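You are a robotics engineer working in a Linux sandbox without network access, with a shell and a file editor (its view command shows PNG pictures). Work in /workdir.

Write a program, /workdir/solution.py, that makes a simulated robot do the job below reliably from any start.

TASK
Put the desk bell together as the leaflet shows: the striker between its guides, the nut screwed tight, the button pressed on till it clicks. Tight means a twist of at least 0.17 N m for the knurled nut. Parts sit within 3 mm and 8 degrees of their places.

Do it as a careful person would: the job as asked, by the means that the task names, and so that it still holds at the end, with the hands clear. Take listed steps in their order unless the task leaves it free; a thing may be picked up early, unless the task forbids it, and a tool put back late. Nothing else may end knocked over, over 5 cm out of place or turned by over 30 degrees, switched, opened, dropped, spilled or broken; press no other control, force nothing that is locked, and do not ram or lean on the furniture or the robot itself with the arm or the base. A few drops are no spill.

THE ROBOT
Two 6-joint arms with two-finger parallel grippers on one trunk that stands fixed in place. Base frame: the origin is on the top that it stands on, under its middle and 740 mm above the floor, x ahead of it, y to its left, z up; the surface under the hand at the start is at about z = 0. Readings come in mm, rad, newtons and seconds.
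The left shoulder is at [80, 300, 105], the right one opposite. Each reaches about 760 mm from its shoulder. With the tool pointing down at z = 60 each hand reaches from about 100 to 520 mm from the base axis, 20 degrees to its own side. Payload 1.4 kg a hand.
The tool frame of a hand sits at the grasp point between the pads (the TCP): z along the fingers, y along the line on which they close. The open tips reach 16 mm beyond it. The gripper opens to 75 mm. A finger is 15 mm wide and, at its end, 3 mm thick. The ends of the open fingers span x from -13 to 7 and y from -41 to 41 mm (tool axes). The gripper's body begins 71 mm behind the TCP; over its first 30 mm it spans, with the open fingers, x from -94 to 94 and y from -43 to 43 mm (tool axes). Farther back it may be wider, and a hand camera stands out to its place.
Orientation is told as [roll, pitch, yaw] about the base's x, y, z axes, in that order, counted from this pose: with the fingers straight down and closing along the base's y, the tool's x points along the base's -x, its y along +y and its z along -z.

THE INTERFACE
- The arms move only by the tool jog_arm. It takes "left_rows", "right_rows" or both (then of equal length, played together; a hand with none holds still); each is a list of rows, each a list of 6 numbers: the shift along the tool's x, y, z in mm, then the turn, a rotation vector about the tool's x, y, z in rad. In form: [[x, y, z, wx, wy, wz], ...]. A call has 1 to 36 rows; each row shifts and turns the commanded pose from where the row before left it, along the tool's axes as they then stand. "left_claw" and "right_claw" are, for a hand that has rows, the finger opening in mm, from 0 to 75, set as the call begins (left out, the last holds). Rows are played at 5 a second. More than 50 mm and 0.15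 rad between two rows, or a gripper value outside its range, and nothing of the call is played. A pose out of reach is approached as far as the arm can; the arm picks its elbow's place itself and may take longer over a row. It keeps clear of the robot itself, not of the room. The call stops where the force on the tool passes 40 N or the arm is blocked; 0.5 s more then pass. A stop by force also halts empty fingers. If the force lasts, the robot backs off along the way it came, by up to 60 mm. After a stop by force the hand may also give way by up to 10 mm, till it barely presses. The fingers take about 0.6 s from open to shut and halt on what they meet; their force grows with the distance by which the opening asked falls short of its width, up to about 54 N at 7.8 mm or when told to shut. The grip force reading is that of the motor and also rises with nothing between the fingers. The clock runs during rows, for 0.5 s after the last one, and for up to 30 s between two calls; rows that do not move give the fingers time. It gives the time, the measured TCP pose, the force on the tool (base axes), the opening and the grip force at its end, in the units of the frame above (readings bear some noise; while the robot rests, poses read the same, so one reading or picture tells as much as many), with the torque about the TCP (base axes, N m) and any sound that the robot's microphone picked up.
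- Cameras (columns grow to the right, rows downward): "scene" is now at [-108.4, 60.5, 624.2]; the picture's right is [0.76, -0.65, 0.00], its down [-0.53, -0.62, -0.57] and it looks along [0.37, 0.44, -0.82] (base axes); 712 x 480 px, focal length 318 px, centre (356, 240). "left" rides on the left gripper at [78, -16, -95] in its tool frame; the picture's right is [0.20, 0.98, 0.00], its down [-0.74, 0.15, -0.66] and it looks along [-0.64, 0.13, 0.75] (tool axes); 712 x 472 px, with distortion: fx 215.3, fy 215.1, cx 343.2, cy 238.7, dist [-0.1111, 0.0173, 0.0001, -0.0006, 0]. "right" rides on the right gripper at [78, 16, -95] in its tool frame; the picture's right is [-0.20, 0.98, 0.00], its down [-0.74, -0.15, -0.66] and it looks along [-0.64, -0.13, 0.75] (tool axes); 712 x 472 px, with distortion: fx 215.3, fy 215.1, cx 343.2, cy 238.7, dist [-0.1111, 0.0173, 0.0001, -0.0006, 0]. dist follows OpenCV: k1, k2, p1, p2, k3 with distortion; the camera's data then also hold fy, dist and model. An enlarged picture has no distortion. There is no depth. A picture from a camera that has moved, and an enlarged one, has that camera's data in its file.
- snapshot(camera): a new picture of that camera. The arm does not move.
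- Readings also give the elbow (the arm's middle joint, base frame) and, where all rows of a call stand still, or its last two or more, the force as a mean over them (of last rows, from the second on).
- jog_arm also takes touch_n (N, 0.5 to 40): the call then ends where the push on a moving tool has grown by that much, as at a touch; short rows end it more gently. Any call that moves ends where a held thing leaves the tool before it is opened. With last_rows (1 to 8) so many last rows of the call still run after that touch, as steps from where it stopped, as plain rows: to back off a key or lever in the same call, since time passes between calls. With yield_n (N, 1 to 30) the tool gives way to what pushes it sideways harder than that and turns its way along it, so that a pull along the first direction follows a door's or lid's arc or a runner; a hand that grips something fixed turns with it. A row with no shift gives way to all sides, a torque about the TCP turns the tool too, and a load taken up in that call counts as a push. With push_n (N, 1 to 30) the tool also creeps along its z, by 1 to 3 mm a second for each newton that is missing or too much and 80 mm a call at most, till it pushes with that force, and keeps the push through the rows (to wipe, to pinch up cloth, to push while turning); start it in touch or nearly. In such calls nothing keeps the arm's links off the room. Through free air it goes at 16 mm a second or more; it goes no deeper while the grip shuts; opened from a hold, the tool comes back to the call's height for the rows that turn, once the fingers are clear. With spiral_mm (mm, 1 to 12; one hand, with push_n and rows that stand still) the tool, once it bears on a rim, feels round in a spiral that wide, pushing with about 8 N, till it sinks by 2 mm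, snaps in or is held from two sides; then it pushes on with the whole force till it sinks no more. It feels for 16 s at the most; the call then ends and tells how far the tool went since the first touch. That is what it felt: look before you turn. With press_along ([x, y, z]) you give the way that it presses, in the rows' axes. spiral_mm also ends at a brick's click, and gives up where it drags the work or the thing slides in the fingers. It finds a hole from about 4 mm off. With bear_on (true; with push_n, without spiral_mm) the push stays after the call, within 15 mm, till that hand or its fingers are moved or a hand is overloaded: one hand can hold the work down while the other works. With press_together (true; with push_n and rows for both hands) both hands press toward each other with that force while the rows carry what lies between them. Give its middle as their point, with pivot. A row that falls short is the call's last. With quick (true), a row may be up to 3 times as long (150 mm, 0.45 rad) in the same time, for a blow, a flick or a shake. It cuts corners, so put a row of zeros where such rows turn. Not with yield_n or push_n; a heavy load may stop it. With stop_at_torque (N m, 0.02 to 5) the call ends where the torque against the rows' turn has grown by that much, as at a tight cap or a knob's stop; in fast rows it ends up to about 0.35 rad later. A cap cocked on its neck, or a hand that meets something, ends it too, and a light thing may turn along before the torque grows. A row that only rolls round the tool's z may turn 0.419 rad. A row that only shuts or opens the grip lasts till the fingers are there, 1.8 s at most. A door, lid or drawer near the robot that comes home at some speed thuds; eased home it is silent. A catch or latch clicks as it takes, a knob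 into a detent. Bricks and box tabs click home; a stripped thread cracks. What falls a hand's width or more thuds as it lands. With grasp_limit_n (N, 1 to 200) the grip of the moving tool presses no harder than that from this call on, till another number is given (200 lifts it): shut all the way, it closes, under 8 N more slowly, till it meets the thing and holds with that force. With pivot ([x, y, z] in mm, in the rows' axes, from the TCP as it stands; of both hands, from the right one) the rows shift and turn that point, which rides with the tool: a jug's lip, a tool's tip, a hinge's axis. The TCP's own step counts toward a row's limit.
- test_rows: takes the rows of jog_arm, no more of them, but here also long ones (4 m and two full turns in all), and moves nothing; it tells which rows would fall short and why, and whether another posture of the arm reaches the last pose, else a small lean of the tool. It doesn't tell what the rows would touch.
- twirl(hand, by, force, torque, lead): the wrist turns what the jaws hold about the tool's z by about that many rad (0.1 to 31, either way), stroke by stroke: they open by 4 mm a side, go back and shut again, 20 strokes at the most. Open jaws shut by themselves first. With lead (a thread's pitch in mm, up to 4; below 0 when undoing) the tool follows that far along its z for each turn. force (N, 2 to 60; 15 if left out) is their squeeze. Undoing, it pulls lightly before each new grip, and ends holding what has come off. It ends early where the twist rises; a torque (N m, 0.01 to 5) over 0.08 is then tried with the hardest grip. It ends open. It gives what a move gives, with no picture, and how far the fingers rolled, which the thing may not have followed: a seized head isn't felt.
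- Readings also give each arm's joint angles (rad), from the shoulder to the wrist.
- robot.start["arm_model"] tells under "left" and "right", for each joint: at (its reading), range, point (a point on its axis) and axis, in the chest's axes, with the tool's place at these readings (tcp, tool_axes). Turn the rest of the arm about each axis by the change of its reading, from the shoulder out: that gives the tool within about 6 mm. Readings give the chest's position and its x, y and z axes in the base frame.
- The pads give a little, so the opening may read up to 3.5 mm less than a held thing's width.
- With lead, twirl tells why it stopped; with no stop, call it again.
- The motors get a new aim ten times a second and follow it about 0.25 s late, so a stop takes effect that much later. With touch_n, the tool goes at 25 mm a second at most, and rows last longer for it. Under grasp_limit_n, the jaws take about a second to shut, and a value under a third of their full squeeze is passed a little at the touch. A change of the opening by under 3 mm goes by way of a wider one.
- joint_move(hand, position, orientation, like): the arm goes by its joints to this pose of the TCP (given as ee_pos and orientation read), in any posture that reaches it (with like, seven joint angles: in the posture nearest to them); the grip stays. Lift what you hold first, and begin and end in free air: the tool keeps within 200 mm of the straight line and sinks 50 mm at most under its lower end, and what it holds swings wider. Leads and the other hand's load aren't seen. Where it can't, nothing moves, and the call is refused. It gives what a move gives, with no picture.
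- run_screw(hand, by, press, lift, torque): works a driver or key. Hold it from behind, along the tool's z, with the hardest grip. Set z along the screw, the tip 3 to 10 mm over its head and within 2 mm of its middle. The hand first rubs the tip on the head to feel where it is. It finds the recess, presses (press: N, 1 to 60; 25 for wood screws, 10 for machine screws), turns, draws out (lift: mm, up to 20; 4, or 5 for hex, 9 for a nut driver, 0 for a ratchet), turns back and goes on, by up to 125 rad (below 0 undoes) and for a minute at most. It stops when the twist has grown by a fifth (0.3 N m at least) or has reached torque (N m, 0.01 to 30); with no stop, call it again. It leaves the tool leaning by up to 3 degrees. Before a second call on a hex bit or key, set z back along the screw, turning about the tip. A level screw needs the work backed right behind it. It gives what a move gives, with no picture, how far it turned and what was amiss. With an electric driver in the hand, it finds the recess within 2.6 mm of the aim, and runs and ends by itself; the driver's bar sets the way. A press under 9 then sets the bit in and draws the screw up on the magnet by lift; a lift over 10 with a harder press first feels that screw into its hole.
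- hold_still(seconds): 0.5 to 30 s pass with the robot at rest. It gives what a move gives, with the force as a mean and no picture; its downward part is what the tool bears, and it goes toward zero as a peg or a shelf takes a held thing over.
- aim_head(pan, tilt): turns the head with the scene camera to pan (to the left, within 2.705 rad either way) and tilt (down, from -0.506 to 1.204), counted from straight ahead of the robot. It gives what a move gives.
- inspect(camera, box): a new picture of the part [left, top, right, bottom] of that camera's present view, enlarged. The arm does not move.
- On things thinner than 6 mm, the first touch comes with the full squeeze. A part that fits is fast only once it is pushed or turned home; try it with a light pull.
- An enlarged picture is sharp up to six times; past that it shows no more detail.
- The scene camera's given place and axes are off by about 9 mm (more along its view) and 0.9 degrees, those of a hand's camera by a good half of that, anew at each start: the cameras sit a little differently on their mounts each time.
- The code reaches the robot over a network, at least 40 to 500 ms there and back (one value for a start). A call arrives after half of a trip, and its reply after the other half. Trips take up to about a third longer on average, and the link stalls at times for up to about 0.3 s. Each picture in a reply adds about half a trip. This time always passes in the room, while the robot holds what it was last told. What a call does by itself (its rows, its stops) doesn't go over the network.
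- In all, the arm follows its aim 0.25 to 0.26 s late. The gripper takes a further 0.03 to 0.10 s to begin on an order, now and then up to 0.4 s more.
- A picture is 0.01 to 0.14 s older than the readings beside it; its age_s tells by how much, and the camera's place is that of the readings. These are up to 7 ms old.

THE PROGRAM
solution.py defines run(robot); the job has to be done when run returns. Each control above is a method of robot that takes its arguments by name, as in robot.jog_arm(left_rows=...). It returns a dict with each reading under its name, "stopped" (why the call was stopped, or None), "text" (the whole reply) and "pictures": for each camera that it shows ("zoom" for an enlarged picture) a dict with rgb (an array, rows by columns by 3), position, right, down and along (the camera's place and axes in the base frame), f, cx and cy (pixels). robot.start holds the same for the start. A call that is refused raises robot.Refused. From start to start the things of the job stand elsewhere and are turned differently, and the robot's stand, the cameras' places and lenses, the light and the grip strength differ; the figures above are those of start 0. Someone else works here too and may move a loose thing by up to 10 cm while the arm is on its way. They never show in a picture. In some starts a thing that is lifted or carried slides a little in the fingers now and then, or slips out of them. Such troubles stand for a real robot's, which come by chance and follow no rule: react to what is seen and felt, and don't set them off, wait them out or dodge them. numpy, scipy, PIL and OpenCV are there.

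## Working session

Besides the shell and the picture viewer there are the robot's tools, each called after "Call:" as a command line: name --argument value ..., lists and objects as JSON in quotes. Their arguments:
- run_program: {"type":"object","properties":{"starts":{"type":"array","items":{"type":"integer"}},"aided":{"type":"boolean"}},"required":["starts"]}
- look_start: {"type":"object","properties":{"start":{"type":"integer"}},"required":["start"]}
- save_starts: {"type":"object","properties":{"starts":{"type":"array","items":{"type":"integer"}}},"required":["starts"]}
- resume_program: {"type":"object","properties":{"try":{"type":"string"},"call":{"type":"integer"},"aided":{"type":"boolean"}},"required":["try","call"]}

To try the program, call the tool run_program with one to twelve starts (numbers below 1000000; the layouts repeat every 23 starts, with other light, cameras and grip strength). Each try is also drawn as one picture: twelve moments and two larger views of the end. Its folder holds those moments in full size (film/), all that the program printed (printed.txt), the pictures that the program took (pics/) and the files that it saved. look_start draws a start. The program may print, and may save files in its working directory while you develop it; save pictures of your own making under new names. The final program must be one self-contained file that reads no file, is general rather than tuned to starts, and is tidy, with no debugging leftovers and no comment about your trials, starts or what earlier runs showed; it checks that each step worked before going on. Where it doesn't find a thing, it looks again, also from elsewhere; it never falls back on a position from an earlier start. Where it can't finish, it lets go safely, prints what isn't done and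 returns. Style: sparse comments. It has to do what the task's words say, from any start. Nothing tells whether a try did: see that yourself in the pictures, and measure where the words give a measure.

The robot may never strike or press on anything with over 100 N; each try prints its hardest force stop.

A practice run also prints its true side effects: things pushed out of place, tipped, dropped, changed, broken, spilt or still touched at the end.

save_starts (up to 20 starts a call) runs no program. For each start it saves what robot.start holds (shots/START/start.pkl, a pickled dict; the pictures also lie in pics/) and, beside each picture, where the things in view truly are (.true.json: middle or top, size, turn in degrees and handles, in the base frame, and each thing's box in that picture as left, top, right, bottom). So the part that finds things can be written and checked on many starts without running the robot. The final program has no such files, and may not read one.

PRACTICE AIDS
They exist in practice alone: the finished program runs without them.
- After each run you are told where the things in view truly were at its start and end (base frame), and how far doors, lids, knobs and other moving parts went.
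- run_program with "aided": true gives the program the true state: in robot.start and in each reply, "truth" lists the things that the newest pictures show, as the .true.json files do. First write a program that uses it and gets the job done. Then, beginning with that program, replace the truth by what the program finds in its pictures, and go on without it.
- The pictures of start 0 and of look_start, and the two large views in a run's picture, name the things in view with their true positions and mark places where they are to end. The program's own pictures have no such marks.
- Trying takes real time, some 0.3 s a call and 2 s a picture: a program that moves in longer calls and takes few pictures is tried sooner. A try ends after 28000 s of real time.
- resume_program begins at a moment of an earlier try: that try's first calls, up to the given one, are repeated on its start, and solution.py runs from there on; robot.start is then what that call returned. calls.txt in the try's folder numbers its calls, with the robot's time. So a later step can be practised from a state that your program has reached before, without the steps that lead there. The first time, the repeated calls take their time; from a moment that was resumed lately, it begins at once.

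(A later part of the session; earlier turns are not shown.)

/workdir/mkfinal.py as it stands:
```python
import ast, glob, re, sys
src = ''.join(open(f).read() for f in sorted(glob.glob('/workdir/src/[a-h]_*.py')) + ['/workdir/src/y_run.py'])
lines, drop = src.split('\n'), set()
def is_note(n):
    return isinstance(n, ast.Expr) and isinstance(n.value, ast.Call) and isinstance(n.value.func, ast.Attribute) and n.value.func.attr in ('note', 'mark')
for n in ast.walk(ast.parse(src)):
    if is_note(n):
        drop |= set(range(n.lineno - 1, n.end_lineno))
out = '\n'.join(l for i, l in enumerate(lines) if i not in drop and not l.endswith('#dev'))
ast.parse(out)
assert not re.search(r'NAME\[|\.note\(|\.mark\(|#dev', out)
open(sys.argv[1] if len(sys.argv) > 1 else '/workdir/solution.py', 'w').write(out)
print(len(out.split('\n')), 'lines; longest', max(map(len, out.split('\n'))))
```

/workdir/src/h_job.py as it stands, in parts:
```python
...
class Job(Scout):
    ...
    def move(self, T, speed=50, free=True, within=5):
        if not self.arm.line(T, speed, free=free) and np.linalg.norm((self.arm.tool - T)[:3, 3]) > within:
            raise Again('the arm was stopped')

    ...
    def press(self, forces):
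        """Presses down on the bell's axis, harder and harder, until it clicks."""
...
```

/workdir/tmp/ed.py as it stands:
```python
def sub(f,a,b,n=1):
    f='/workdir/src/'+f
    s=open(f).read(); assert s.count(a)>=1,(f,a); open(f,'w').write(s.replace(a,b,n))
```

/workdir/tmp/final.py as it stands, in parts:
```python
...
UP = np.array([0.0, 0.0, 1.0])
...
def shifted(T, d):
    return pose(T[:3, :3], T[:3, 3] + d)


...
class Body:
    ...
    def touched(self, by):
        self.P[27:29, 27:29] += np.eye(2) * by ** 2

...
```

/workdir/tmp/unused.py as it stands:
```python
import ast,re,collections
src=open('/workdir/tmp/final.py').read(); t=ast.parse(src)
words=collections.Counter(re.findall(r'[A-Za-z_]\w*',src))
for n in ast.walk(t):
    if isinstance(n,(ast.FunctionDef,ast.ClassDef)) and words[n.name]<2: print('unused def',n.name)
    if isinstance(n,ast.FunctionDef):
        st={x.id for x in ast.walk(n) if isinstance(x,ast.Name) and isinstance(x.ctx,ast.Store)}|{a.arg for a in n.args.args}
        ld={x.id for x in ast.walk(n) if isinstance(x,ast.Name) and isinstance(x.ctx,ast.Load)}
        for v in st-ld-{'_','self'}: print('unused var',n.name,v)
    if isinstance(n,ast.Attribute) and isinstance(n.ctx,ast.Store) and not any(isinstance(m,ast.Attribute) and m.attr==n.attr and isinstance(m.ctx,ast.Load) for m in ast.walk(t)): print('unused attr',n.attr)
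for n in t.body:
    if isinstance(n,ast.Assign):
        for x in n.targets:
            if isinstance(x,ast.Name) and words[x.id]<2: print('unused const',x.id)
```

```bash
cd /workdir && cat src/h_job.py
```

```text
CIRCUIT = ((125, 0, 0.2), (95, 0.9, 0), (90, 1.7, 0), (100, 1.3, 0.4), (90, 0, -0.15), (95, -1.0, 0.35), (88, -1.6, 0))
GLANCES = [(95, yaw, lean) for lean in (0.1, -0.2, 0.4, -0.5) for yaw in (0, 1.3, -1.3)]
NUT_DOWN, LEAD = 44.5, 0.2  # the tight nut's height, and how far it sinks per rad


class Job(Scout):
    """The steps of the leaflet, each one checked and begun anew where it didn't work."""

    why, tight, tries = None, False, 0

    def attempt(self, step, *args):
        try:
            step(*args)
            return True
        except (Again, self.robot.Refused) as why:
            self.why = why
            self.note('AGAIN', None, None, why)
        with contextlib.suppress(Again, self.robot.Refused):
            self.back_off()
        return False

    def persist(self, step, *args):
        if not any(self.attempt(step, *args) for _ in range(14)):
            raise Failed(self.why)

    def back_off(self):
        arm = self.arm
        arm.pause()
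        if self.held and self.empty():
            self.note('lost', None, None, self.held.name, arm.width, arm.tool[:3, 3])
            self.lose()
        if arm.adrift:
            arm.rest()
        low = apply(arm.tool, [TIP, *self.load()])[:, 2].min()
        links = self.room.raised(arm.tool, min(85 - low, 45))
        if low < 80 and links is not None:
            arm.follow(arm.swing(arm.links, links, 60))

    def near(self, thing, p):
        return thing in self.places and np.linalg.norm(self.places[thing][:2, 3] - p[:2]) < 10

    def lose(self):
        """Enters where a part that has left the fingers may have come down, and frees what they have shut on since."""
        part, p = self.held.whole, apply(self.arm.tool @ self.hold, UP * self.held.entry)
        self.traces[part] = p
        self.strays.add(part)
        if self.near(FOOT, p):
            self.built[part] = part.seat + 5 * (part is NUT)
        elif self.near(PEGS.get(part), p):
            self.places[part] = shifted(self.places[PEGS[part]], UP * part.rest)
        self.let_go()

    def move(self, T, speed=50, free=True, within=5):
        if not self.arm.line(T, speed, free=free) and np.linalg.norm((self.arm.tool - T)[:3, 3]) > within:
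            raise Again('the arm was stopped')

    def confirm(self, part, doubt, view=None):
        """Sights a part; the step is begun anew where it has been moved."""
        was = self.places[part]
        if not (self.sight(part, doubt, view) or self.sight(part, doubt + 15)):
            self.traces[part.whole] = self.places.pop(part)[:3, 3]
            raise Again(f'the {part.name} is not where it was')
        if np.linalg.norm((self.places[part] - was)[:2, 3]) > doubt + 8:
            raise Again(f'the {part.name} has moved')

    def visit(self, part, vantages):
        """Looks at a part from the first of these vantages that the arm can take."""
        self.locate(part.whole)
        self.spread(min(75, 2 * part.radius + 16))
        poses = (self.vantage(self.places[part][:3, 3], part, *vantage) for vantage in vantages)
        T = next((T for T in poses if T is not None), None)
        if T is None:
            raise Again(f'the hand can not get over the {part.name}')
        self.travel(T)
        if not self.gauged:
            self.gauge_fingers()
        self.confirm(part, 35 if part in self.unsure else 10)

    def identify(self, form):
        """Tells how a fallen part lies, from close looks from several sides."""
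        part, p, matches = form.whole, apply(self.places.pop(form), form.middle) * [1, 1, 0], []
        self.unsure.remove(form)
        self.spread(5)
        for T in itertools.islice((T for glance in GLANCES for T in [self.vantage(p, part, *glance)] if T is not None), 3):
            self.travel(T)
            C = self.arm.camera
            view = self.arm.picture(apply(inv(C), p + corners(form, 25)))
            for way in (way for way in self.missing() if way.whole is part):
                matches += sorted(self.spot(way, view, C, [p], 22, 0.4), key=lambda c: -c[0])[:1]
        self.note('identify', None, None, [(NAME[id(way)], round(share, 2)) for share, way, _ in matches])
        if not matches:
            self.blanks.append(p)
            raise Again(f'the {part.name} is not to be made out')
        _, form, W = max(matches, key=lambda c: c[0] + sum(share - 0.4 for share, way, V in matches
                                                           if way is c[1] and abs(V - c[2])[:2, 3].max() < 15))
        backwards = form in FALLS[NUT] and W[:3, 0] @ self.axis < 0
        self.places[form] = W @ upright(yaw=PI * backwards)
        self.confirm(form, 12)
        return form

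    def calibrate(self):
        """Learns the arm's errors from the foot, seen from several sides."""
        seen = sum(self.attempt(self.visit, FOOT, [vantage]) for vantage in CIRCUIT)
        for vantage in CIRCUIT:
            seen += seen < 5 and self.attempt(self.visit, FOOT, [vantage])
        self.note('body', None, None, seen, self.body.x[:27] * 1000)
        if seen < 3:
            raise Failed('the hand could not be measured against the foot')

    def meeting(self, part):
        """The height on the bell at which a part first meets it."""
        return PLUNGER.seat + PLUNGER.height if part is BUTTON else POST_TOP

    def bell_stance(self, grip):
        part = grip.part
        rise = self.meeting(part) + 12 - part.entry - part.seat
        return grip.fits and self.room.stance(self.on_bell(part.seat), grip.level, rise, part.round, 1.4, [FOOT, part])

    def table_stance(self, W, grip):
        under = [thing for thing in (FOOT, *PEGS.values()) if self.near(thing, W[:3, 3])]
        return self.room.stance(W, grip, 28, grip.part.round, skip=[grip.part] + under)

    def righting(self, grip):
        """A stance for letting go of a fallen part so that it tips upright, or from its head onto its side."""
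        part, options = grip.part, []
        for tilt in TILTS:
            H, release = in_hand(tilt, 0), copy.copy(grip)
            up = (inv(H) @ grip.pose @ part.pose)[2, 2]
            gain = lean_of(part.pose) - np.arccos(abs(up) if part.whole in (SPACER, WASHER) else up)
            if gain > 1.05:
                release.pose = in_hand(tilt, -grip.height(inv(H)))
                spots = self.free_spots(part)[:30:6]
                stances = (self.room.stance(upright(spot), release, 28, True, skip=[part]) for spot in spots)
                options += [(cost + 8 * (PI / 2 - gain), T) for cost, T in itertools.islice(filter(None, stances), 1)]
        return min(options, key=lambda c: c[0], default=None)

    def onward(self, grip):
        """The stance that follows on a pick."""
        return self.righting(grip) if grip.part.toppled else self.bell_stance(grip.restated())

    def choose(self, options, then):
        """The best grip and tool pose on a standing part among those that also have the stance that `then` gives."""
        best = None
        for grip in options:
            if best and grip.cost > best[0]:
                break
            W = self.places[grip.part]
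            put = self.room.stances(W, grip, 28, grip.part.round) and then(grip)
            take = put and self.table_stance(W, grip)
            if take and (not best or grip.cost + take[0] + put[0] < best[0]):
                best = grip.cost + take[0] + put[0], grip, take[1]
        return best and best[1:]

    def free_spots(self, part):
        """Clear places within the patch of table that things have stood on, those best for the arm first."""
        stood = {**{other.whole: W[:3, 3] for other, W in self.places.items()}, **self.taken}
        patch = cv2.convexHull(np.float32([np.zeros(2), self.chain.base] + [p[:2] for p in stood.values()]))
        spots = np.array([np.r_[self.chain.base + r * np.array([np.cos(a), np.sin(a)]), 0]
                          for r in range(150, 430, 20) for a in np.arange(-1.5, 1.3, 0.08)])
        gaps = [self.room.to_leaflet(spots) - 40, np.linalg.norm(spots, axis=1) - 130]
        gaps += [np.linalg.norm((spots - W[:3, 3])[:, :2], axis=1) - other.reach
                 for other, W in self.places.items() if other is not part]
        if WASHER in stood and PLUNGER in stood:
            gaps.append(to_segment(spots, stood[WASHER], stood[PLUNGER]) - 40)
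        found = [(abs(self.chain.polar(p)[0] - 270) + 3 * max(80 - gap, 0), p) for p, gap in zip(spots, np.min(gaps, 0))
                 if gap > 25 + part.reach and cv2.pointPolygonTest(patch, (p[0], p[1]), False) > 0]
        return [p for _, p in sorted(found, key=lambda c: c[0])]

    def halts(self, part):
        """Poses on the table from which a part could be taken to the bell."""
        wanted = list(itertools.islice(filter(self.onward, grips(part)), 4))
        for spot in self.free_spots(part)[:30:5] if part is not PLUNGER else ():
            options = []
            for yaw in [0] if part.round else np.arange(18) * PI / 9:
                S = upright(spot, yaw)
                options += [(g.cost + stance[0], yaw) for g in wanted for stance in [self.table_stance(S, g)] if stance]
            for yaw in dict.fromkeys(yaw for _, yaw in sorted(options)):
                yield upright(spot, yaw)

    def ferry(self, part):
        """Moves a part that no grip can take straight to the bell."""
        options = [g for g in grips(part) if self.room.stances(self.places[part], g, 28, part.round)]
        for S in self.halts(part) if options else ():
            plan = self.choose(options, lambda g: self.table_stance(S, g.level))
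            if plan:
                self.pick(part, *plan)
                self.set_down(S)
                return True

    def set_down(self, S):
        stance = self.table_stance(S, self.grip)
        if not stance:
            raise Again(f'the {self.held.name} can not be set down there')
        self.lower(stance[1], S[2, 3])

    def lower(self, T, level=0.0):
        """Takes the tool to T, lowers the held part to that level, lets go and draws back."""
        arm, part, S, floor = self.arm, self.held, T @ self.hold, upright(UP * level)
        self.travel(backed(T, floor, 25))
        self.check_hold()
        self.move(backed(S @ inv(self.hold), floor, 4), 30)
        arm.sink(self.hold[:3, 3], self.grip.height(arm.tool, level) + 1.5)
        W = arm.tool @ self.hold
        self.let_go()
        self.traces[part.whole], self.axis = W[:3, 3], (W @ part.pose)[:3, 2]
        if lean_of(W) < 0.5:
            self.places[part] = upright([*W[:2, 3], level], yaw_of(W))
        self.move(backed(arm.tool, floor, part.height + 12))

    def reach_round(self, grip):
        """Lowers the open fingers round a standing part until they are lined up with it."""
        arm, part, point = self.arm, grip.part, apply(grip.pose, grip.point)
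        for rise in (min(part.height - grip.point[2] + 10, 22), -0.3):
            self.move(backed(self.places[part] @ inv(grip.pose), self.places[part], rise), within=14)
            self.confirm(part, 3)
        for may_sink in (True, True, True, False):
            miss = apply(self.places[part], grip.point) - apply(arm.tool, point)
            across = arm.tool[:3, 1] @ (miss * [1, 1, 0])
            self.note('miss', None, None, miss, across)
            if may_sink and not -(0.8 if grip.thin else 1.5) < miss[2] < 3.5:
                arm.sink(point, -miss[2] + 0.5 * np.sign(-miss[2]))
            elif abs(across) > 1.2 or np.linalg.norm(miss[:2]) > 2.5:
                arm.centre(point, apply(arm.tool, point) + miss * [1, 1, 0], 0.8)
            else:
                break
            self.confirm(part, 3)

    def pick(self, part, grip, T):
        arm = self.arm
        self.note('grip', None, None, NAME[id(part)], grip.tilt, grip.width, grip.level is not grip, self.chain.rough(T))
        W = self.places[part] = T @ grip.pose
        self.room.tried.append(T)
        self.spread(grip.opening)
        self.travel(backed(T, W, 28))
        self.confirm(part, 6)
        self.reach_round(grip)
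        self.note('before', None, None, (inv(grip.pose) @ inv(arm.tool) @ self.places[part])[:3, 3])
        arm.grip(0, 6, grasp_limit_n=part.squeeze)
        self.note('shut', None, None, arm.width, arm.reply['left_gripper_force'])
        if abs(arm.width + 1 - grip.width) > 3:
            arm.grip(grip.opening)
            self.unsure.update({part} & set(FALLS.get(part.whole, ())))
            raise Again(f'the fingers missed the {part.name}')
        self.room.tried.clear()
        self.taken.setdefault(part.whole, self.places[part][:3, 3])
        if part in PEGS:
            self.places.setdefault(PEGS[part], upright(self.taken[part] * [1, 1, 0]))
        grip.pose, grip.level = inv(arm.tool) @ self.places.pop(part), grip
        self.grip, self.looks, self.clear, self.tries, self.body.thing = grip, 0, 0.0, 0, None
        if part is PLUNGER:
            grip.pose, self.looks = self.between_pads(grip.pose), 3
        else:
            self.look_in_hand()
        self.move(backed(arm.tool, W, 26), 40)
        self.check_hold()

    def check_hold(self, view=None):
        if self.empty() or not self.look_in_hand(view):
            raise Again(f'the {self.held.name} is not held as it was')

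    def let_go(self):
        opening, self.grip = self.grip.width + 10, None
        self.arm.grip(opening, 2)

    def look_at_work(self, doubt=2):
        """Gives the held part's pose in the bell's frame."""
        view = self.frame(FOOT, doubt)
        self.check_hold(view)
        self.confirm(FOOT, doubt, view)
        return inv(self.places[FOOT]) @ self.arm.tool @ self.hold

    def over(self, height, turn):
        return self.on_bell(height, turn) @ inv(self.hold)

    def thread(self, part, turn):
        """Lines the held part up with the post and lowers it until it has entered."""
        arm, meet = self.arm, self.meeting(part) - part.entry
        for last in (False, False, False, True):
            self.move(self.over(meet + 5, turn), 25)
            for _ in range(5):
                self.look_at_work()
                point, target = apply(self.hold, UP * part.entry), apply(self.places[FOOT], UP * self.meeting(part))
                miss = arm.aside(point, target)
                self.note('aside', None, None, miss, 'gap', (apply(arm.tool, point) - target)[2], 'lean', np.degrees((arm.tool @ self.hold)[:2, 2]))
                if np.linalg.norm(miss) < 0.55 or lean_of(arm.tool @ self.hold) > 0.1:
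                    break
                gap = (apply(arm.tool, point) - target)[2]
                if gap < 1.5:
                    arm.sink(point, gap - 4)
                arm.centre(point, target, 0.35, self.over(meet, turn)[:3, :3] if part is STRIKER else None)
                self.note('centred', None, None, arm.aside(point, target))
            if np.linalg.norm(miss) >= 0.55:
                continue
            arm.sink(point, (apply(arm.tool, point) - target)[2] + {PLUNGER: 9, BUTTON: 7}.get(part, 6))
            self.body.touched(0.3)
            P = self.look_at_work()
            self.note('entered', None, None, apply(P, UP * part.entry) - UP * self.meeting(part), arm.reply['left_wrist_force'])
            sunk = self.meeting(part) - apply(P, UP * part.entry)[2]
            if sunk > {PLUNGER: 4.5, BUTTON: 2.8}.get(part, 2.2) or last and part is BUTTON:
                return
            if part is PLUNGER:
                eye = apply(inv(self.places[FOOT]), arm.camera[:3, 3])
                deeper = np.clip((eye[2] - POST_TOP + 0.3) / (eye[2] - P[2, 3]), 0.96, 1.04)
                self.grip.pose = self.body.mount @ at_depths(inv(self.body.mount) @ self.hold, np.zeros(3), [deeper])[0]
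        raise Again(f'the {part.name} did not go on')

    def put_aside(self):
        """Sets the held part down, if there is a place for that, to be looked at afresh."""
        part = self.held
        S = next((S for S in self.halts(part) if self.table_stance(S, self.grip)), None)
        if S is not None:
            self.set_down(S)
            self.strays.add(part.whole)
            self.unsure.update({part} & set(self.places))
            return True

    def put_on(self, part):
        arm = self.arm
        stance, self.tries = self.onward(self.grip), self.tries + 1
        if (self.tries > 3 or not stance) and self.put_aside() or not stance:
            raise Again(f'the {part.name} has to be gripped anew')
        if self.held.toppled:
            self.lower(stance[1])
            raise Again(f'the {part.name} had to be stood up')
        self.grip = self.grip.restated()
        turn = yaw_of(inv(self.places[FOOT]) @ stance[1] @ self.hold)
        self.travel(self.over(max(self.meeting(part) - part.entry, POST_TOP) + 11, turn))
        self.look_at_work(8)
        arm.clicked = False
        self.thread(part, turn)
        if part is BUTTON:
            self.press((6, 11, 16, 20))
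        elif part is not NUT:
            if part is STRIKER:
                self.move(self.over(part.seat + 10, turn), 30, False)
                self.look_at_work()
            tips = apply(inv(self.hold), self.grip.pads())[:, 2].min()
            self.move(self.over(max(part.seat - 0.5, POST_TOP + 2 - tips if part is PLUNGER else 0), turn), 30, False)
        self.body.touched(0.5)
        if not (part is BUTTON and arm.clicked):
            entry = apply(self.look_at_work(), UP * part.entry)
            self.note('seated', None, None, entry, part.seat + part.entry, arm.reply['left_wrist_force'])
            highest = min(part.seat + part.entry + 11, self.meeting(part) - (4 if part is BUTTON else 2))
            if entry[2] > highest or np.linalg.norm(entry[:2]) > 5:
                raise Again(f'the {part.name} did not go down')
        self.let_go()
        self.built[part] = part.seat + 5 * (part is NUT)
        self.move(shifted(arm.tool, UP * max(10, self.meeting(part) + 8 - apply(arm.tool, TIP)[2])))

    def seat_of(self, part):
        """Height and turn of a part on the bell, or None."""
        view = self.frame(FOOT, 3)
        self.confirm(FOOT, 3, view)
        return self.look_on_bell(part, view, self.built[part] + np.arange(-6 if part is NUT else -2, 7, 2))

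    def check_seat(self, part):
        """Makes sure that a part is home; one that isn't is entered as waiting again."""
        seen = FOOT in self.places and self.seat_of(part)
        for vantage in CIRCUIT:
            if seen and self.home(part, *seen):
                return
            if self.attempt(self.visit, FOOT, [vantage]):
                before, seen = seen, self.seat_of(part)
                if before and seen and not self.home(part, *seen):
                    break
        del self.built[part]
        if seen:
            missed_thread = part is NUT and seen[0] < NUT.seat + 2
            self.places[UPTURNED_NUT if missed_thread else part] = self.on_bell(*seen)
        else:
            self.strays.add(part)
            self.traces[part] = self.places[FOOT][:3, 3] if FOOT in self.places else self.traces[FOOT]
        raise Again(f'the {part.name} does not sit right')

    def home(self, part, height, turn):
        return abs(height - self.built[part]) < {NUT: 3, BUTTON: 5}.get(part, 2.5) and (part is not STRIKER or abs(turn) < 0.14)

    def press(self, forces):
        """Presses down on the bell's axis, harder and harder, until it clicks."""
        arm = self.arm
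        point, start = apply(self.places[FOOT], UP * BUTTON.seat), arm.links
        for force in forces:
            if not arm.clicked:
                arm.play(arm.bearing([start] * 3, point, [force - 2.5, force]))
                self.note('press', None, None, force, arm.reply['left_wrist_force'], apply(inv(self.places[FOOT]) @ arm.tool, TIP), arm.clicked)
        arm.relax()

    def press_home(self):
        """Presses the button with the shut fingertips."""
        arm, top = self.arm, BUTTON.seat + BUTTON.height
        self.locate(FOOT)
        plans = ((in_hand(grip.tilt, 0), self.bell_stance(grip)) for grip in grips(BUTTON))
        tips, stance = next((plan for plan in plans if plan[1]), (None, None))
        if not stance:
            raise Failed('the button is out of reach')
        turn = yaw_of(inv(self.places[FOOT]) @ stance[1] @ tips)
        self.spread(3)
        self.travel(self.on_bell(top + 22, turn) @ inv(tips))
        self.confirm(FOOT, 8)
        self.move(self.on_bell(top + 9, turn) @ inv(tips), 30)
        self.confirm(FOOT, 3)
        arm.centre(tips[:3, 3], apply(self.places[FOOT], UP * top), 0.8)
        arm.sink(tips[:3, 3], (arm.tool @ tips)[2, 3] - top - 1)
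        self.press((6, 11, 16, 20, 24))
        self.body.touched(0.5)
        self.move(shifted(arm.tool, UP * 15))
        if not arm.clicked:
            raise Again('the button did not click')

    def sweep(self):
        """The grip on the nut that gives the hand its longest stroke, with that stroke's middle and length."""
        arm, axis, best = self.arm, apply(self.places[FOOT], UP * NUT.seat), (-np.inf, None)
        turns = self.chain.polar(axis)[1] + PI - yaw_of(self.places[FOOT]) + np.arange(15, -16, -1) * 0.2
        for grip in sorted((Grip(NUT, tilt) for tilt in TILTS), key=lambda grip: grip.cost):
            path = {turn: self.chain.rough(self.on_bell(NUT.seat + 1, turn) @ inv(grip.pose)) for turn in turns}
            free = [t for t, q in path.items() if arm.slack(q) > 0.03 and q[2] > 0.7 and self.room.gap(q, 38, [FOOT]) > 0]
            if len(free) > 2 and len(free) - 6 * grip.cost > best[0]:
                aims = arm.bearing([path[t] for t in free[:1] + free], axis, 24)
                free = [t for t, aim in zip(free, aims) if self.room.clearance(aim + self.body.x[:6], 38) > 5]
                for run in (list(run) for ok, run in itertools.groupby(turns, lambda t: t in free) if ok):
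                    if len(run) > 2 and len(run) - 6 * grip.cost > best[0]:
                        best = len(run) - 6 * grip.cost, (grip, (run[0] + run[-1]) / 2, run[0] - run[-1])
        if not best[1]:
            raise Failed('the nut is out of reach')
        return best[1]

    def arc(self, T, angles):
        return [self.chain.solve(self.on_bell(0, a) @ inv(self.places[FOOT]) @ T) for a in angles]

    def round_nut(self, grip, level, middle, turn):
        """Takes the open fingers round the nut to that turn from the middle of their sweep."""
        now = wrap(yaw_of(inv(self.places[FOOT]) @ self.arm.tool @ grip.pose) - middle)
        ease = 0.5 - 0.5 * np.cos(np.linspace(0, PI, int(abs(turn - now) / 0.09) + 4))
        self.arm.follow(self.arc(self.on_bell(level, middle + now) @ inv(grip.pose), (turn - now) * ease[1:]))

    def stroke(self, grip, level, angle):
        """Grips the nut and turns it, bearing on it so that the foot stays put. True once the twist is high."""
        arm, grasp, axis = self.arm, grip.pose[:3, 3], apply(self.places[FOOT], UP * level)
        miss = axis - apply(arm.tool, grasp)  #dev
        for _ in range(3):
            arm.centre(grasp, axis, 0.6)
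            high = (apply(arm.tool, grasp) - axis)[2]
            if abs(high) < 1.5:
                break
            arm.sink(grasp, high)
        self.note('regrip', None, None, miss, axis - apply(arm.tool, grasp))
        if abs(arm.grip(0, 5, grasp_limit_n=200) + 1 - grip.width) > 3:
            arm.grip(38)
            raise Again('the fingers missed the nut')
        path = self.arc(arm.tool, np.r_[0, 0, np.arange(0, -angle - 0.01, -0.1)])
        aims = arm.bearing(path, axis, np.r_[10, np.full(len(path) - 2, 18)])
        twists, rows, done, tight = [0], 2, True, False
        while aims and done and not tight:
            done, aims = arm.play(aims[:rows]), aims[rows:]
            twists.append(arm.reply['left_ft_torque'][2])
            tight = twists[-1] > 0.42 or min(twists[-3:]) > 0.32
            left = self.built[NUT] - LEAD * 0.1 * (len(path) - len(aims)) - NUT_DOWN
            rows = 1 if twists[-1] > 0.19 or left < 0.15 else 3 if left < 1.2 else 9
        self.note('twists', None, None, twists, arm.reply['left_wrist_force'], arm.width)
        arm.relax()
        arm.grip(38, 2)
        self.body.touched(0.7)
        return tight

    def screw(self):
        arm, level = self.arm, NUT.seat + 1
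        self.locate(FOOT)
        self.spread(38)
        grip, middle, angle = self.sweep()
        self.note('sweep', None, None, grip.tilt, angle)
        self.travel(self.on_bell(level + 22, middle) @ inv(grip.pose))
        self.confirm(FOOT, 8)
        self.move(self.on_bell(level + 1, middle) @ inv(grip.pose), 30)
        for _ in range(int(50 / angle) + 1):
            self.confirm(FOOT, 4)
            self.round_nut(grip, level, middle, angle / 2)
            seen = self.seat_of(NUT)
            self.built[NUT] = seen[0] if seen else self.built[NUT]
            if self.stroke(grip, level, angle):
                break
            self.built[NUT] = max(NUT_DOWN, self.built[NUT] - LEAD * angle)
        else:
            raise Failed('the nut does not get tight')
        self.built[NUT] = NUT_DOWN
        if grip.tilt:
            self.round_nut(grip, level, middle, 0)
        self.move(shifted(arm.tool, UP * 20))
        seen = self.seat_of(NUT)
        if not seen or seen[0] > NUT_DOWN + 0.8:
            raise Again('the nut is not down')
        self.tight = True

    def take(self, part):
        part = self.locate(part)
        if part in self.unsure and part.whole in self.strays and part.whole in FALLS:
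            part = self.identify(part)
        elif part in self.unsure:
            self.visit(part, GLANCES)
        self.spread(min(75, 2 * part.radius + 16))
        plan = self.choose(grips(part), self.onward)
        if plan:
            return self.pick(part, *plan)
        if not self.ferry(part):
            self.traces[part.whole] = self.places.pop(part)[:3, 3]
            raise Again(f'the {part.name} is out of reach')
        raise Again(f'the {part.name} has to be gripped anew')

    def fit(self, part):
        if FOOT not in self.places or FOOT in self.unsure:
            self.visit(FOOT, GLANCES)
        if part not in self.built:
            if not self.held:
                self.take(part)
            self.put_on(part)
        self.check_seat(part)
        self.done.append(part)

    def work(self):
        if not self.gauged:
            self.persist(self.search_with_head)
            self.calibrate()
            self.attempt(self.search_with_hand, ORDER)
        for part in ORDER[len(self.done):]:
            self.mark('before' + part.name)
            self.persist(self.fit, part)
            if part is NUT:
                self.persist(self.screw)
        if not self.arm.clicked:
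            self.persist(self.press_home)

    def undone(self):
        steps = [f'put on the {part.name}' for part in ORDER if part not in self.done]
        clicked = BUTTON in self.done and self.arm.clicked
        return steps + ['tighten the nut'] * (not self.tight) + ['click the button home'] * (not clicked)

    def leave(self):
        """Sets down what the hand still holds and takes the hand clear."""
        part = self.held
        for spot in [self.taken[part.whole]] * (part.rest > 0) + self.free_spots(part)[:40:8] if part else ():
            if self.held:
                self.attempt(self.set_down, upright(spot, yaw_of(self.arm.tool @ self.hold)))
        if not self.held:
            self.attempt(self.travel, self.station(self.chain.polar(self.arm.tool[:3, 3])[1], 230))
```

```bash
cd /workdir && cat src/y_run.py src/d_body.py
```

```text
def run(robot):
    job = Job(robot)
    try:
        job.work()
    except Exception as why:
        print(f'Stopped: {why}. Still to do: {", ".join(job.undone())}.')
    else:
        print('The bell is together: nut tight, button clicked home.')
    job.leave()


class Body:
    """Where the hand and its camera truly are: a Kalman filter, fed with sightings of the thing at hand.

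    State: each joint's offset, sag under weight, play and passing error; the camera's turn about the fingertips;
    the place of the thing."""

    SLOP = np.array([1.0, 1.2, 1.2, 2.0, 2.0, 2.0]) / 1000

    def __init__(self, chain, mount):
        self.chain, self.seat, self.thing, self.last, self.sightings = chain, mount, None, chain.q0, 0
        self.x = np.r_[np.zeros(6), np.array([0, 0.7, 2, 7, 8, 0]) / 1000, 0.42, 0.03, 0.1, 0.08, 0.08, 0.03, np.zeros(12)]
        self.P = np.diag(np.r_[np.array([10, 20, 25, 35, 35, 35, 0, 1, 1, 3, 3, 0]) / 1000, 0.12, np.full(5, 0.05),
                               self.SLOP, np.full(3, 0.005), np.ones(3)] ** 2)
        self.prior = self.P.copy()

    @property
    def play(self):
        return self.x[12:18]

    @property
    def mount(self):
        R = rot(self.x[24:27])
        return pose(R, TIP - R @ TIP) @ self.seat

    def offset(self, q):
        return self.x[:6] + self.x[6:12] * self.chain.weight(q) + self.x[18:24]

    def links(self, q, aim):
        return q + self.offset(q) - self.play * np.clip(aim - q, -0.05, 0.05)

    def moved(self, q):
        keep = np.ones(30)
        keep[18:24] = np.exp(-abs(q - self.last) / 0.15 - abs(q - self.last).max() / 0.4)
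        self.x, self.P, self.last = self.x * keep, self.P * np.outer(keep, keep), q
        self.P[18:24, 18:24] += np.diag((1 - keep[18:24] ** 2) * self.SLOP ** 2)

    def expect(self, thing, p, across, height):
        self.thing, self.x[27:] = thing, p
        self.P[27:], self.P[:, 27:] = 0, 0
        self.P[27:, 27:] = np.diag([across, across, height]) ** 2

    def unsettle(self):
        self.P = self.P + 0.2 * self.prior

    def touched(self, by):
        self.P[27:29, 27:29] += np.eye(2) * by ** 2

    def learn(self, q, aim, point, lift, depth, axis=None):
        """Takes in a point (camera frame) seen lift mm above the thing's foot, and perhaps the upright's direction.
        Returns False, and changes nothing, where that is too unlike what is known."""
        x0, loads = self.x.copy(), np.r_[np.ones(6), self.chain.weight(q), -np.clip(aim - q, -0.05, 0.05), np.ones(6)]
        n = 3 if axis is None else 5
        for _ in range(3):
            T, axes, points = self.chain.frames(self.links(q, aim))
            C = T @ self.mount
            W, a = apply(C, point), C[:3, :3] @ (UP if axis is None else axis)
            axes = np.r_[axes, T[:3, :3].T]
            J = np.r_[np.cross(axes, W - np.r_[points, [apply(T, TIP)] * 3]).T, np.cross(axes, a).T[:2]]
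            H = np.c_[np.tile(J[:, :6], 4) * loads, J[:, 6:], -np.eye(5, 3)][:n]
            sight = np.r_[W - C[:3, 3], 0, 0] * depth
            R = (np.diag([0.12, 0.12, 0.12, 0.005, 0.005]) ** 2 + np.outer(sight, sight))[:n, :n]
            r = np.r_[self.x[27:] + UP * lift - W, -a[:2]][:n] + H @ (self.x - x0)
            S = np.linalg.inv(H @ self.P @ H.T + R)
            K = self.P @ H.T @ S
            self.x = x0 + K @ r
        self.surprise = r @ S @ r  #dev
        if r @ S @ r > 30:
            self.x = x0
            return False
        self.P = self.P - K @ H @ self.P
        self.P, self.sightings = (self.P + self.P.T) / 2, self.sightings + 1
        return True


class Arm:
    """Moves the left arm by true joint angles, leading each joint by its friction."""

    STIFF = np.array([65, 65, 70, 10, 10, 10]) * 1000

    def __init__(self, robot):
        self.robot, self.chain = robot, Chain(robot.start)
        self.lens = robot.start['pictures']['left']
        self.body = Body(self.chain, inv(read_pose(robot.start)) @ camera_pose(self.lens))
        self.q, self.clicked = self.chain.q0, False
        self.take(robot.start)
        self.aim, self.adrift = self.q.copy(), False
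        self.extra, self.stick = np.zeros((2, 3, 6))

    def take(self, reply):
        self.reply, self.width = reply, reply['left_grip_width']
        self.q = np.array(reply['left_joint angles'])[[0, 1, 3, 4, 5, 6]]
        self.body.moved(self.q)
        return self.listen(reply)

    def listen(self, reply):
        self.clicked |= bool(re.search('snap|click', reply.get('heard') or ''))
        return reply

    @property
    def links(self):
        return self.body.links(self.q, self.aim)

    @property
    def tool(self):
        return self.chain.fk(self.links)

    @property
    def camera(self):
        return self.tool @ self.body.mount

    def slack(self, links):
        if links is None:
            return -1.0
        q = links - self.body.x[:6]
        return min((q - self.chain.lo).min(), (self.chain.hi - q).min()) - 0.045

    def friction(self, q, way):
        load = abs(self.chain.weight(q))
        band = (np.array([9, 10, 8, 18.5, 19, 16]) + np.array([0, 2, 2, 9, 7, 0]) * load) / 1000
        return np.array([2, -3, -3, 0, 1, 1]) / 1000 + way * band + self.extra[way.astype(int), range(6)]

    def aims(self, path):
        """The motors' aims for a path of true angles; a joint that has nowhere to go is left slack."""
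        held, way, out = self.links, np.zeros(6), []
        for links in path:
            d = links - held
            go = (abs(d) > 0.002) | (d * way > 0)
            way, held = np.sign(d) * go, np.where(go, links, held)
            out.append(held - self.body.offset(held) + (1 + self.body.play) * self.friction(held, way))
        return out, way

    def rows(self, aims):
        rows, last, T = [], self.aim, self.chain.fk(self.aim)
        for aim in aims:
            D = inv(T) @ self.chain.fk(aim)
            n = int(max(np.linalg.norm(D[:3, 3]) / 46, np.linalg.norm(rotvec(D[:3, :3])) / 0.14)) + 1
            for q in np.linspace(last, aim, n + 1)[1:]:
                D, T = inv(T), self.chain.fk(q)
                D = D @ T
                rows.append((q, np.r_[D[:3, 3], rotvec(D[:3, :3])].tolist()))
            last = aim
        return rows

    def play(self, aims, retreat=False, **options):
        rows = self.rows(aims)
        for i in range(0, len(rows), 36):
            start = self.aim
            reply = self.take(self.robot.jog_arm(left_rows=[row for _, row in rows[i:i + 36]], **options))
            self.aim = rows[i:i + 36][-1][0]
            if reply['stopped'] or 'out of reach' in reply['text']:
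                self.aim = self.q
                self.rest()
                return False
            if 'leant on' in reply['text'] and not retreat:
                self.play([q for q, _ in rows[i:i + 36][::-1]] + [start], True)
                self.rest()
                raise Again('the arm touched something')
        return True

    def rest(self):
        """Commands the pose that the arm has. Rows are relative, and the robot shifts the command where they fall short."""
        q, T = self.q, self.chain.fk(self.q)
        try:
            self.take(self.robot.joint_move(hand='left', position=T[:3, 3].tolist(), like=np.insert(q, 2, 0).tolist(),
                                            orientation=Rot.from_matrix(T[:3, :3] @ DOWN).as_euler('xyz').tolist()))
            self.aim, self.adrift = q, False
        except self.robot.Refused:
            self.adrift = True

    def pause(self):
        """Takes fresh readings; pictures come without any."""
        self.take(self.robot.hold_still(seconds=0.6))

    def allows(self, path):
        """Whether the robot would take the hand along a path near its own body."""
        lead_in = [drawn_in(q) for q in np.linspace(self.links, path[0], 5)]
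        poses = [self.chain.fk(q) for q in [self.aim, *lead_in, *self.aims(path)[0]]]
        rows = [np.r_[D[:3, 3], rotvec(D[:3, :3])].tolist() for D in (inv(A) @ B for A, B in zip(poses, poses[1:]))]
        try:
            short = self.listen(self.robot.test_rows(left_rows=rows)).get('left hand would fall short', '')
        except self.robot.Refused:
            return False
        return all(int(row) <= len(lead_in) for row in re.findall(r'\d+', short.split('(')[0]))

    def follow(self, path, free=True, **options):
        aims, way = self.aims(path)
        before = self.q
        done = self.play(aims, **options)
        if done and free:
            miss = self.aim - self.q - self.friction(self.q, way)
            told = ((self.q - before) * way > 0.012) & (abs(miss) < 0.015)
            self.extra[way.astype(int), range(6)] += 0.25 * miss * told
            self.rest()
        return done

    def bearing(self, path, point, forces):
        """The aims for a path, from its first pose on, along which the tool presses down at a point."""
        aims = []
        for a, b, force in zip(path, path[1:], np.broadcast_to(forces, len(path) - 1)):
            lead = self.friction(b, np.sign(b - a) * (abs(b - a) > 0.0007))
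            aims.append(b - self.body.offset(b) + lead - force * self.chain.jacobian(b, point)[2] / self.STIFF)
        return aims

    def relax(self):
        if self.play([self.aim + (self.q - self.aim) * s for s in (0.4, 0.8, 1)]):
            self.rest()

    def steps(self, A, B, speed):
        far = max(np.linalg.norm(B[:3, 3] - A[:3, 3]), 330 * np.linalg.norm(rotvec(A[:3, :3].T @ B[:3, :3])))
        n = max(3, int(np.ceil(5 * far / speed)))
        return 0.5 - 0.5 * np.cos(PI * np.arange(1, n + 1) / n)

    def straight(self, T, speed=50, start=None):
        A = self.tool if start is None else start
        turn = rotvec(A[:3, :3].T @ T[:3, :3])
        return [self.chain.solve(pose(A[:3, :3] @ rot(turn * s), A[:3, 3] + (T[:3, 3] - A[:3, 3]) * s))
                for s in self.steps(A, T, speed)]

    def swing(self, a, b, speed=150):
        return [a + (b - a) * s for s in self.steps(self.chain.fk(a), self.chain.fk(b), speed)]

    def line(self, T, speed=50, **options):
        return self.follow(self.straight(T, speed), **options)

    def grip(self, opening, rows=3, **options):
        self.play([self.aim] * rows, left_claw=float(np.clip(opening, 0, 75)), **options)
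        return self.width

    def sink(self, point, depth):
        """Lowers a point of the tool by the shoulder alone, which keeps the other joints from jerking."""
        links = self.links
        turn = -depth / self.chain.jacobian(links, apply(self.tool, point))[2, 1]
        return self.follow([links + np.eye(6)[1] * turn * s for s in (0.3, 0.7, 1)], free=False)

    def aside(self, point, target):
        """How far a point of the tool would pass from the target if it sank to it."""
        X = apply(self.tool, point)
        way = self.chain.jacobian(self.links, (X + target) / 2)[:3, 1]
        return (target - X - way * (target - X)[2] / way[2])[:2]

    def nudge(self, step):
        """Tugs joints a little way against their friction, then leaves all of them slack."""
        before, way = self.q, np.sign(step).astype(int)
        tug = before + step + self.friction(before, way) + self.stick[way, range(6)]
        self.play([tug] * 3 + [before + step + self.friction(before, 0 * way)])
        short = np.clip(before + step - self.q, -0.005, 0.005)
        self.stick[way, range(6)] = np.clip(self.stick[way, range(6)] + 0.5 * short * abs(way), -0.015, 0.015)

    def centre(self, point, target, within, R=None):
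        """Brings a point of the tool over the target with the wrist; given R, it turns the tool to that heading too."""
        start = self.q
        for _ in range(10):
            miss = np.r_[self.aside(point, target), 0 if R is None else rotvec(R @ self.tool[:3, :3].T)[2]]
            if np.linalg.norm(miss[:2]) < within and abs(miss[2]) < 0.02:
                return True
            J = self.chain.jacobian(self.links, apply(self.tool, point))
            J[:2] -= np.outer(J[:2, 1] / J[2, 1], J[2])
            step, n = np.zeros(6), 2 + (abs(miss[2]) >= 0.02)
            step[3:3 + n] = np.clip(np.linalg.lstsq(J[[0, 1, 5][:n], 3:3 + n], miss[:n], rcond=None)[0], -0.06, 0.06)
            if self.slack(self.links + step) < -0.03 or (abs(self.q - start)[:5] > [0.03, 0.03, 0.03, 0.07, 0.07]).any():
                break
            self.nudge(step * (abs(step) > within / 400))
        self.rest()
        return False

    def picture(self, points, camera='left', lens=None):
        """An enlarged picture that holds these points (camera frame)."""
        lens = lens or self.lens
        size, pixels = np.array(lens['rgb'].shape[1::-1]), through(lens, points)
        lo, hi = np.clip(pixels.min(0), 0, size), np.clip(pixels.max(0), 0, size)
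        half = size / 2 * np.clip(((hi - lo) / size).max(), 1 / 6, 1)
        mid = np.clip((lo + hi) / 2, half, size - half)
        box = [int(round(x)) for x in np.r_[mid - half, mid + half]]
        return View(self.listen(self.robot.inspect(camera=camera, box=box))['pictures']['zoom'])


def drawn_in(links):
    return np.r_[links[0], -0.65, 2.08, 1.4, PI / 2, links[5]]


def through(lens, points):
    """Pixels of points (camera frame) in a camera's whole picture."""
    x = points[:, :2] / np.maximum(points[:, 2:], 0.3 * np.linalg.norm(points, axis=1, keepdims=True))
    rr, (k1, k2) = np.minimum((x * x).sum(1, keepdims=True), 3), lens.get('dist', (0, 0))[:2]
    return [lens['cx'], lens['cy']] + lens['f'] * x * (1 + k1 * rr + k2 * rr * rr)
```

```bash
cd /workdir && for d in runs/074_start*; do echo $d; grep -a " press " $d/log.txt | cut -c1-170; done
```

```text
runs/074_start462
 965.5 press 6 [0.5, 1.2, 2.4] [-0.86  0.08 71.04] True
runs/074_start468
 714.2 press 6 [-1.3, -1.3, 3.4] [-4.34  2.56 77.06] True
runs/074_start472
 674.5 press 6 [-0.3, 0.8, 3.1] [-1.34  0.77 70.35] False
 675.6 press 11 [0.5, 0.2, 8.3] [-1.7  -0.16 68.8 ] True
runs/074_start473
 691.1 press 6 [0.2, 0.8, 4.4] [-0.    1.37 69.96] False
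 692.1 press 11 [-0.3, 1.4, 8.1] [ 0.27  1.12 69.75] False
 693.1 press 16 [1.0, 0.9, 13.7] [ 0.6   0.95 69.25] False
 694.0 press 20 [-1.0, 1.7, 16.8] [-0.    1.03 68.68] False
runs/074_start474
runs/074_start475
runs/074_start476
runs/074_start477
runs/074_start478
 671.2 press 6 [0.8, -0.1, 2.2] [-1.15  1.1  70.52] True
runs/074_start479
1141.6 press 6 [0.1, 2.5, 2.2] [ 2.49  1.87 70.46] True
runs/074_start480
 834.7 press 6 [0.7, 0.2, 1.9] [-1.29  0.24 70.68] False
 835.9 press 11 [0.2, 0.1, 8.2] [-0.19  0.84 69.98] True
runs/074_start481
 757.7 press 6 [1.1, 0.1, 2.5] [ 0.89  0.6  70.21] False
 758.8 press 11 [-1.4, 0.5, 5.3] [ 1.18 -0.27 68.71] False
 759.8 press 16 [0.2, -0.4, 15.0] [ 0.12 -1.21 68.01] True
```

```bash
cd /workdir && cat > tmp/e34.py <<'EOF'
from ed import sub
sub('h_job.py', "            self.press((6, 11, 16, 20))\n", "            self.press((6, 11, 16, 20, 24))\n")
sub('h_job.py', "        self.press((6, 11, 16, 20, 24))\n        self.body.touched(0.5)\n        self.move(shifted(arm.tool, UP * 15))", "        self.press((6, 11, 16, 20, 24, 28))\n        self.body.touched(0.5)\n        self.move(shifted(arm.tool, UP * 15))")
EOF
./py tmp/e34.py && grep -n "self.press((" src/h_job.py && cp -r src tmp/src_bak9 && python mkfinal.py && cp solution.py tmp/final.py && python tmp/unused.py; sed -n 1,170p solution.py
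```

```text
334:            self.press((6, 11, 16, 20, 24))
406:        self.press((6, 11, 16, 20, 24, 28))
1940 lines; longest 128
unused var edges eye
unused var edges eye
"""Puts the desk bell together with the left arm.

Parts are found by matching their outlines, from the head first and then from the hand. Each close look also
corrects a model of the arm's errors, so that a held part can be lined up with the post to half a millimetre.
"""
import contextlib
import copy
import itertools
import re

import cv2
import numpy as np
from scipy.spatial.transform import Rotation as Rot

PI = np.pi
UP = np.array([0.0, 0.0, 1.0])
DOWN = np.diag([-1.0, 1.0, -1.0])


class Failed(Exception):
    """The job can't be finished."""


    """A step has to be begun anew."""


def rot(v):
    return cv2.Rodrigues(np.asarray(v, float).reshape(3, 1))[0]


def rotvec(R):
    return Rot.from_matrix(R).as_rotvec()


def pose(R, p):
    T = np.eye(4)
    T[:3, :3], T[:3, 3] = R, p
    return T


def inv(T):
    return pose(T[:3, :3].T, -T[:3, :3].T @ T[:3, 3])


def apply(T, P):
    return np.asarray(P, float) @ T[:3, :3].T + T[:3, 3]


def unit(v):
    return np.asarray(v, float) / np.linalg.norm(v)


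def shifted(T, d):
    return pose(T[:3, :3], T[:3, 3] + d)


def upright(p=(0, 0, 0), yaw=0.0):
    return pose(rot(UP * yaw), p)


def turned(T, turn, point):
    """The pose turned about a point; both are given in the frame that it stands in."""
    R = rot(turn)
    return pose(R, point - R @ point) @ T


def yaw_of(T):
    return np.arctan2(T[1, 0], T[0, 0])


def lean_of(T):
    return np.arccos(np.clip(T[2, 2], -1, 1))


def wrap(a):
    return (a + PI) % (2 * PI) - PI


def read_pose(r):
    return pose(Rot.from_euler('xyz', r['left_orientation']).as_matrix() @ DOWN, r['left_ee_pos'])


def camera_pose(pic):
    return pose(Rot.from_matrix(np.c_[pic['right'], pic['down'], pic['along']]).as_matrix(), pic['position'])


class Chain:
    """The left arm's six joints, from the model that the robot gives."""

    def __init__(self, start):
        m, live = start['arm_model']['left'], [0, 1, 3, 4, 5, 6]
        C, c = np.array(start['chest axes'], float).T, np.array(start['chest position'], float)
        self.q0 = np.array(m['at'])[live]
        self.lo, self.hi = np.array(m['range'])[live].T
        self.axes = np.array([unit(C @ m['axis'][j]) for j in live])
        self.points = np.array([C @ m['point'][j] + c for j in live])
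        self.T0 = pose(Rot.from_matrix(C @ np.array(m['tool_axes']).T).as_matrix(), C @ m['tcp'] + c)
        T, _, p = self.frames(np.array([0, 0, 1, 1, 1, 0]) * PI / 2)
        wrist = np.array([p[5, 0], p[5, 1], p[4, 2]])
        self.base, self.level, self.wrist = p[0, :2], T[:3, :3], apply(inv(T), wrist)
        flat = [x[0] - p[0, 0] + 1j * x[2] for x in (p[1], p[2], p[3], wrist)]
        self.shoulder, (self.upper, self.fore, self.neck) = flat[0], np.diff(flat)

    def frames(self, q):
        R, p = np.eye(3), np.zeros(3)
        axes, points = [], []
        for a, o, d in zip(self.axes, self.points, q - self.q0):
            axes.append(R @ a)
            points.append(R @ o + p)
            S = rot(a * d)
            R, p = R @ S, p + R @ (o - S @ o)
        return pose(R, p) @ self.T0, np.array(axes), np.array(points)

    def fk(self, q):
        return self.frames(q)[0]

    def jacobian(self, q, X):
        _, axes, points = self.frames(q)
        return np.vstack([np.cross(axes, X - points).T, axes.T])

    def weight(self, q):
        """Rough torque of gravity on each joint, N m."""
        T, axes, p = self.frames(q)
        centres = np.array([(p[1] + p[2]) / 2, (p[2] + p[3]) / 2, p[4], p[5], apply(T, [-35, 0, -110])])
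        mass = np.array([1.4, 1.0, 0.45, 0.4, 0.8]) * (np.arange(1, 6) >= np.arange(6)[:, None])
        moment = mass @ centres - mass.sum(1)[:, None] * p
        return 0.00981 * (moment[:, 0] * axes[:, 1] - moment[:, 1] * axes[:, 0])

    def rough(self, T):
        """Joint angles for a tool pose, elbow up; None where the arm is too short."""
        w = apply(T, self.wrist)
        d = w[:2] - self.base
        az = np.arctan2(d[1], d[0])
        E = rot(-az * UP) @ T[:3, :3] @ self.level.T
        pitch, roll = np.arctan2(E[0, 2], E[2, 2]), np.arcsin(np.clip(-E[1, 2], -1, 1))
        v = np.hypot(*d) + 1j * w[2] - self.neck * np.exp(-1j * pitch) - self.shoulder
        a, b = abs(self.upper), abs(self.fore)
        c = (a * a + abs(v) ** 2 - b * b) / (2 * a * abs(v))
        if abs(c) >= 0.995:
            return None
        upper = a * np.exp(1j * (np.angle(v) + np.arccos(c)))
        q2, q23 = np.angle(self.upper / upper), np.angle(self.fore / (v - upper))
        return np.array([-az, q2, q23 - q2 + PI / 2, pitch - q23 + PI / 2, roll + PI / 2, np.arctan2(E[1, 0], E[1, 1])])

    def solve(self, T, q=None):
        q = self.rough(T) if q is None else q
        if q is None:
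            raise Again('a pose is out of reach')
        for _ in range(3):
            A = self.fk(q)
            gap = np.r_[T[:3, 3] - A[:3, 3], rotvec(T[:3, :3] @ A[:3, :3].T)]
            q = q + np.linalg.lstsq(self.jacobian(q, A[:3, 3]), gap, rcond=1e-5)[0]
        return q

    def polar(self, p):
        d = p[:2] - self.base
        return np.hypot(*d), np.arctan2(d[1], d[0])

    def outward(self, p):
        return unit(np.r_[p[:2] - self.base, 0])


class Lathe:
    """A solid of revolution: (radius, height, sharp) corners, running out, up and in."""

    def __init__(self, corners, at=(0, 0, 0), step=0.5):
        p = np.array(corners, float)
        self.r, self.z, self.sharp = p.T
        self.at = np.array(at, float)
```

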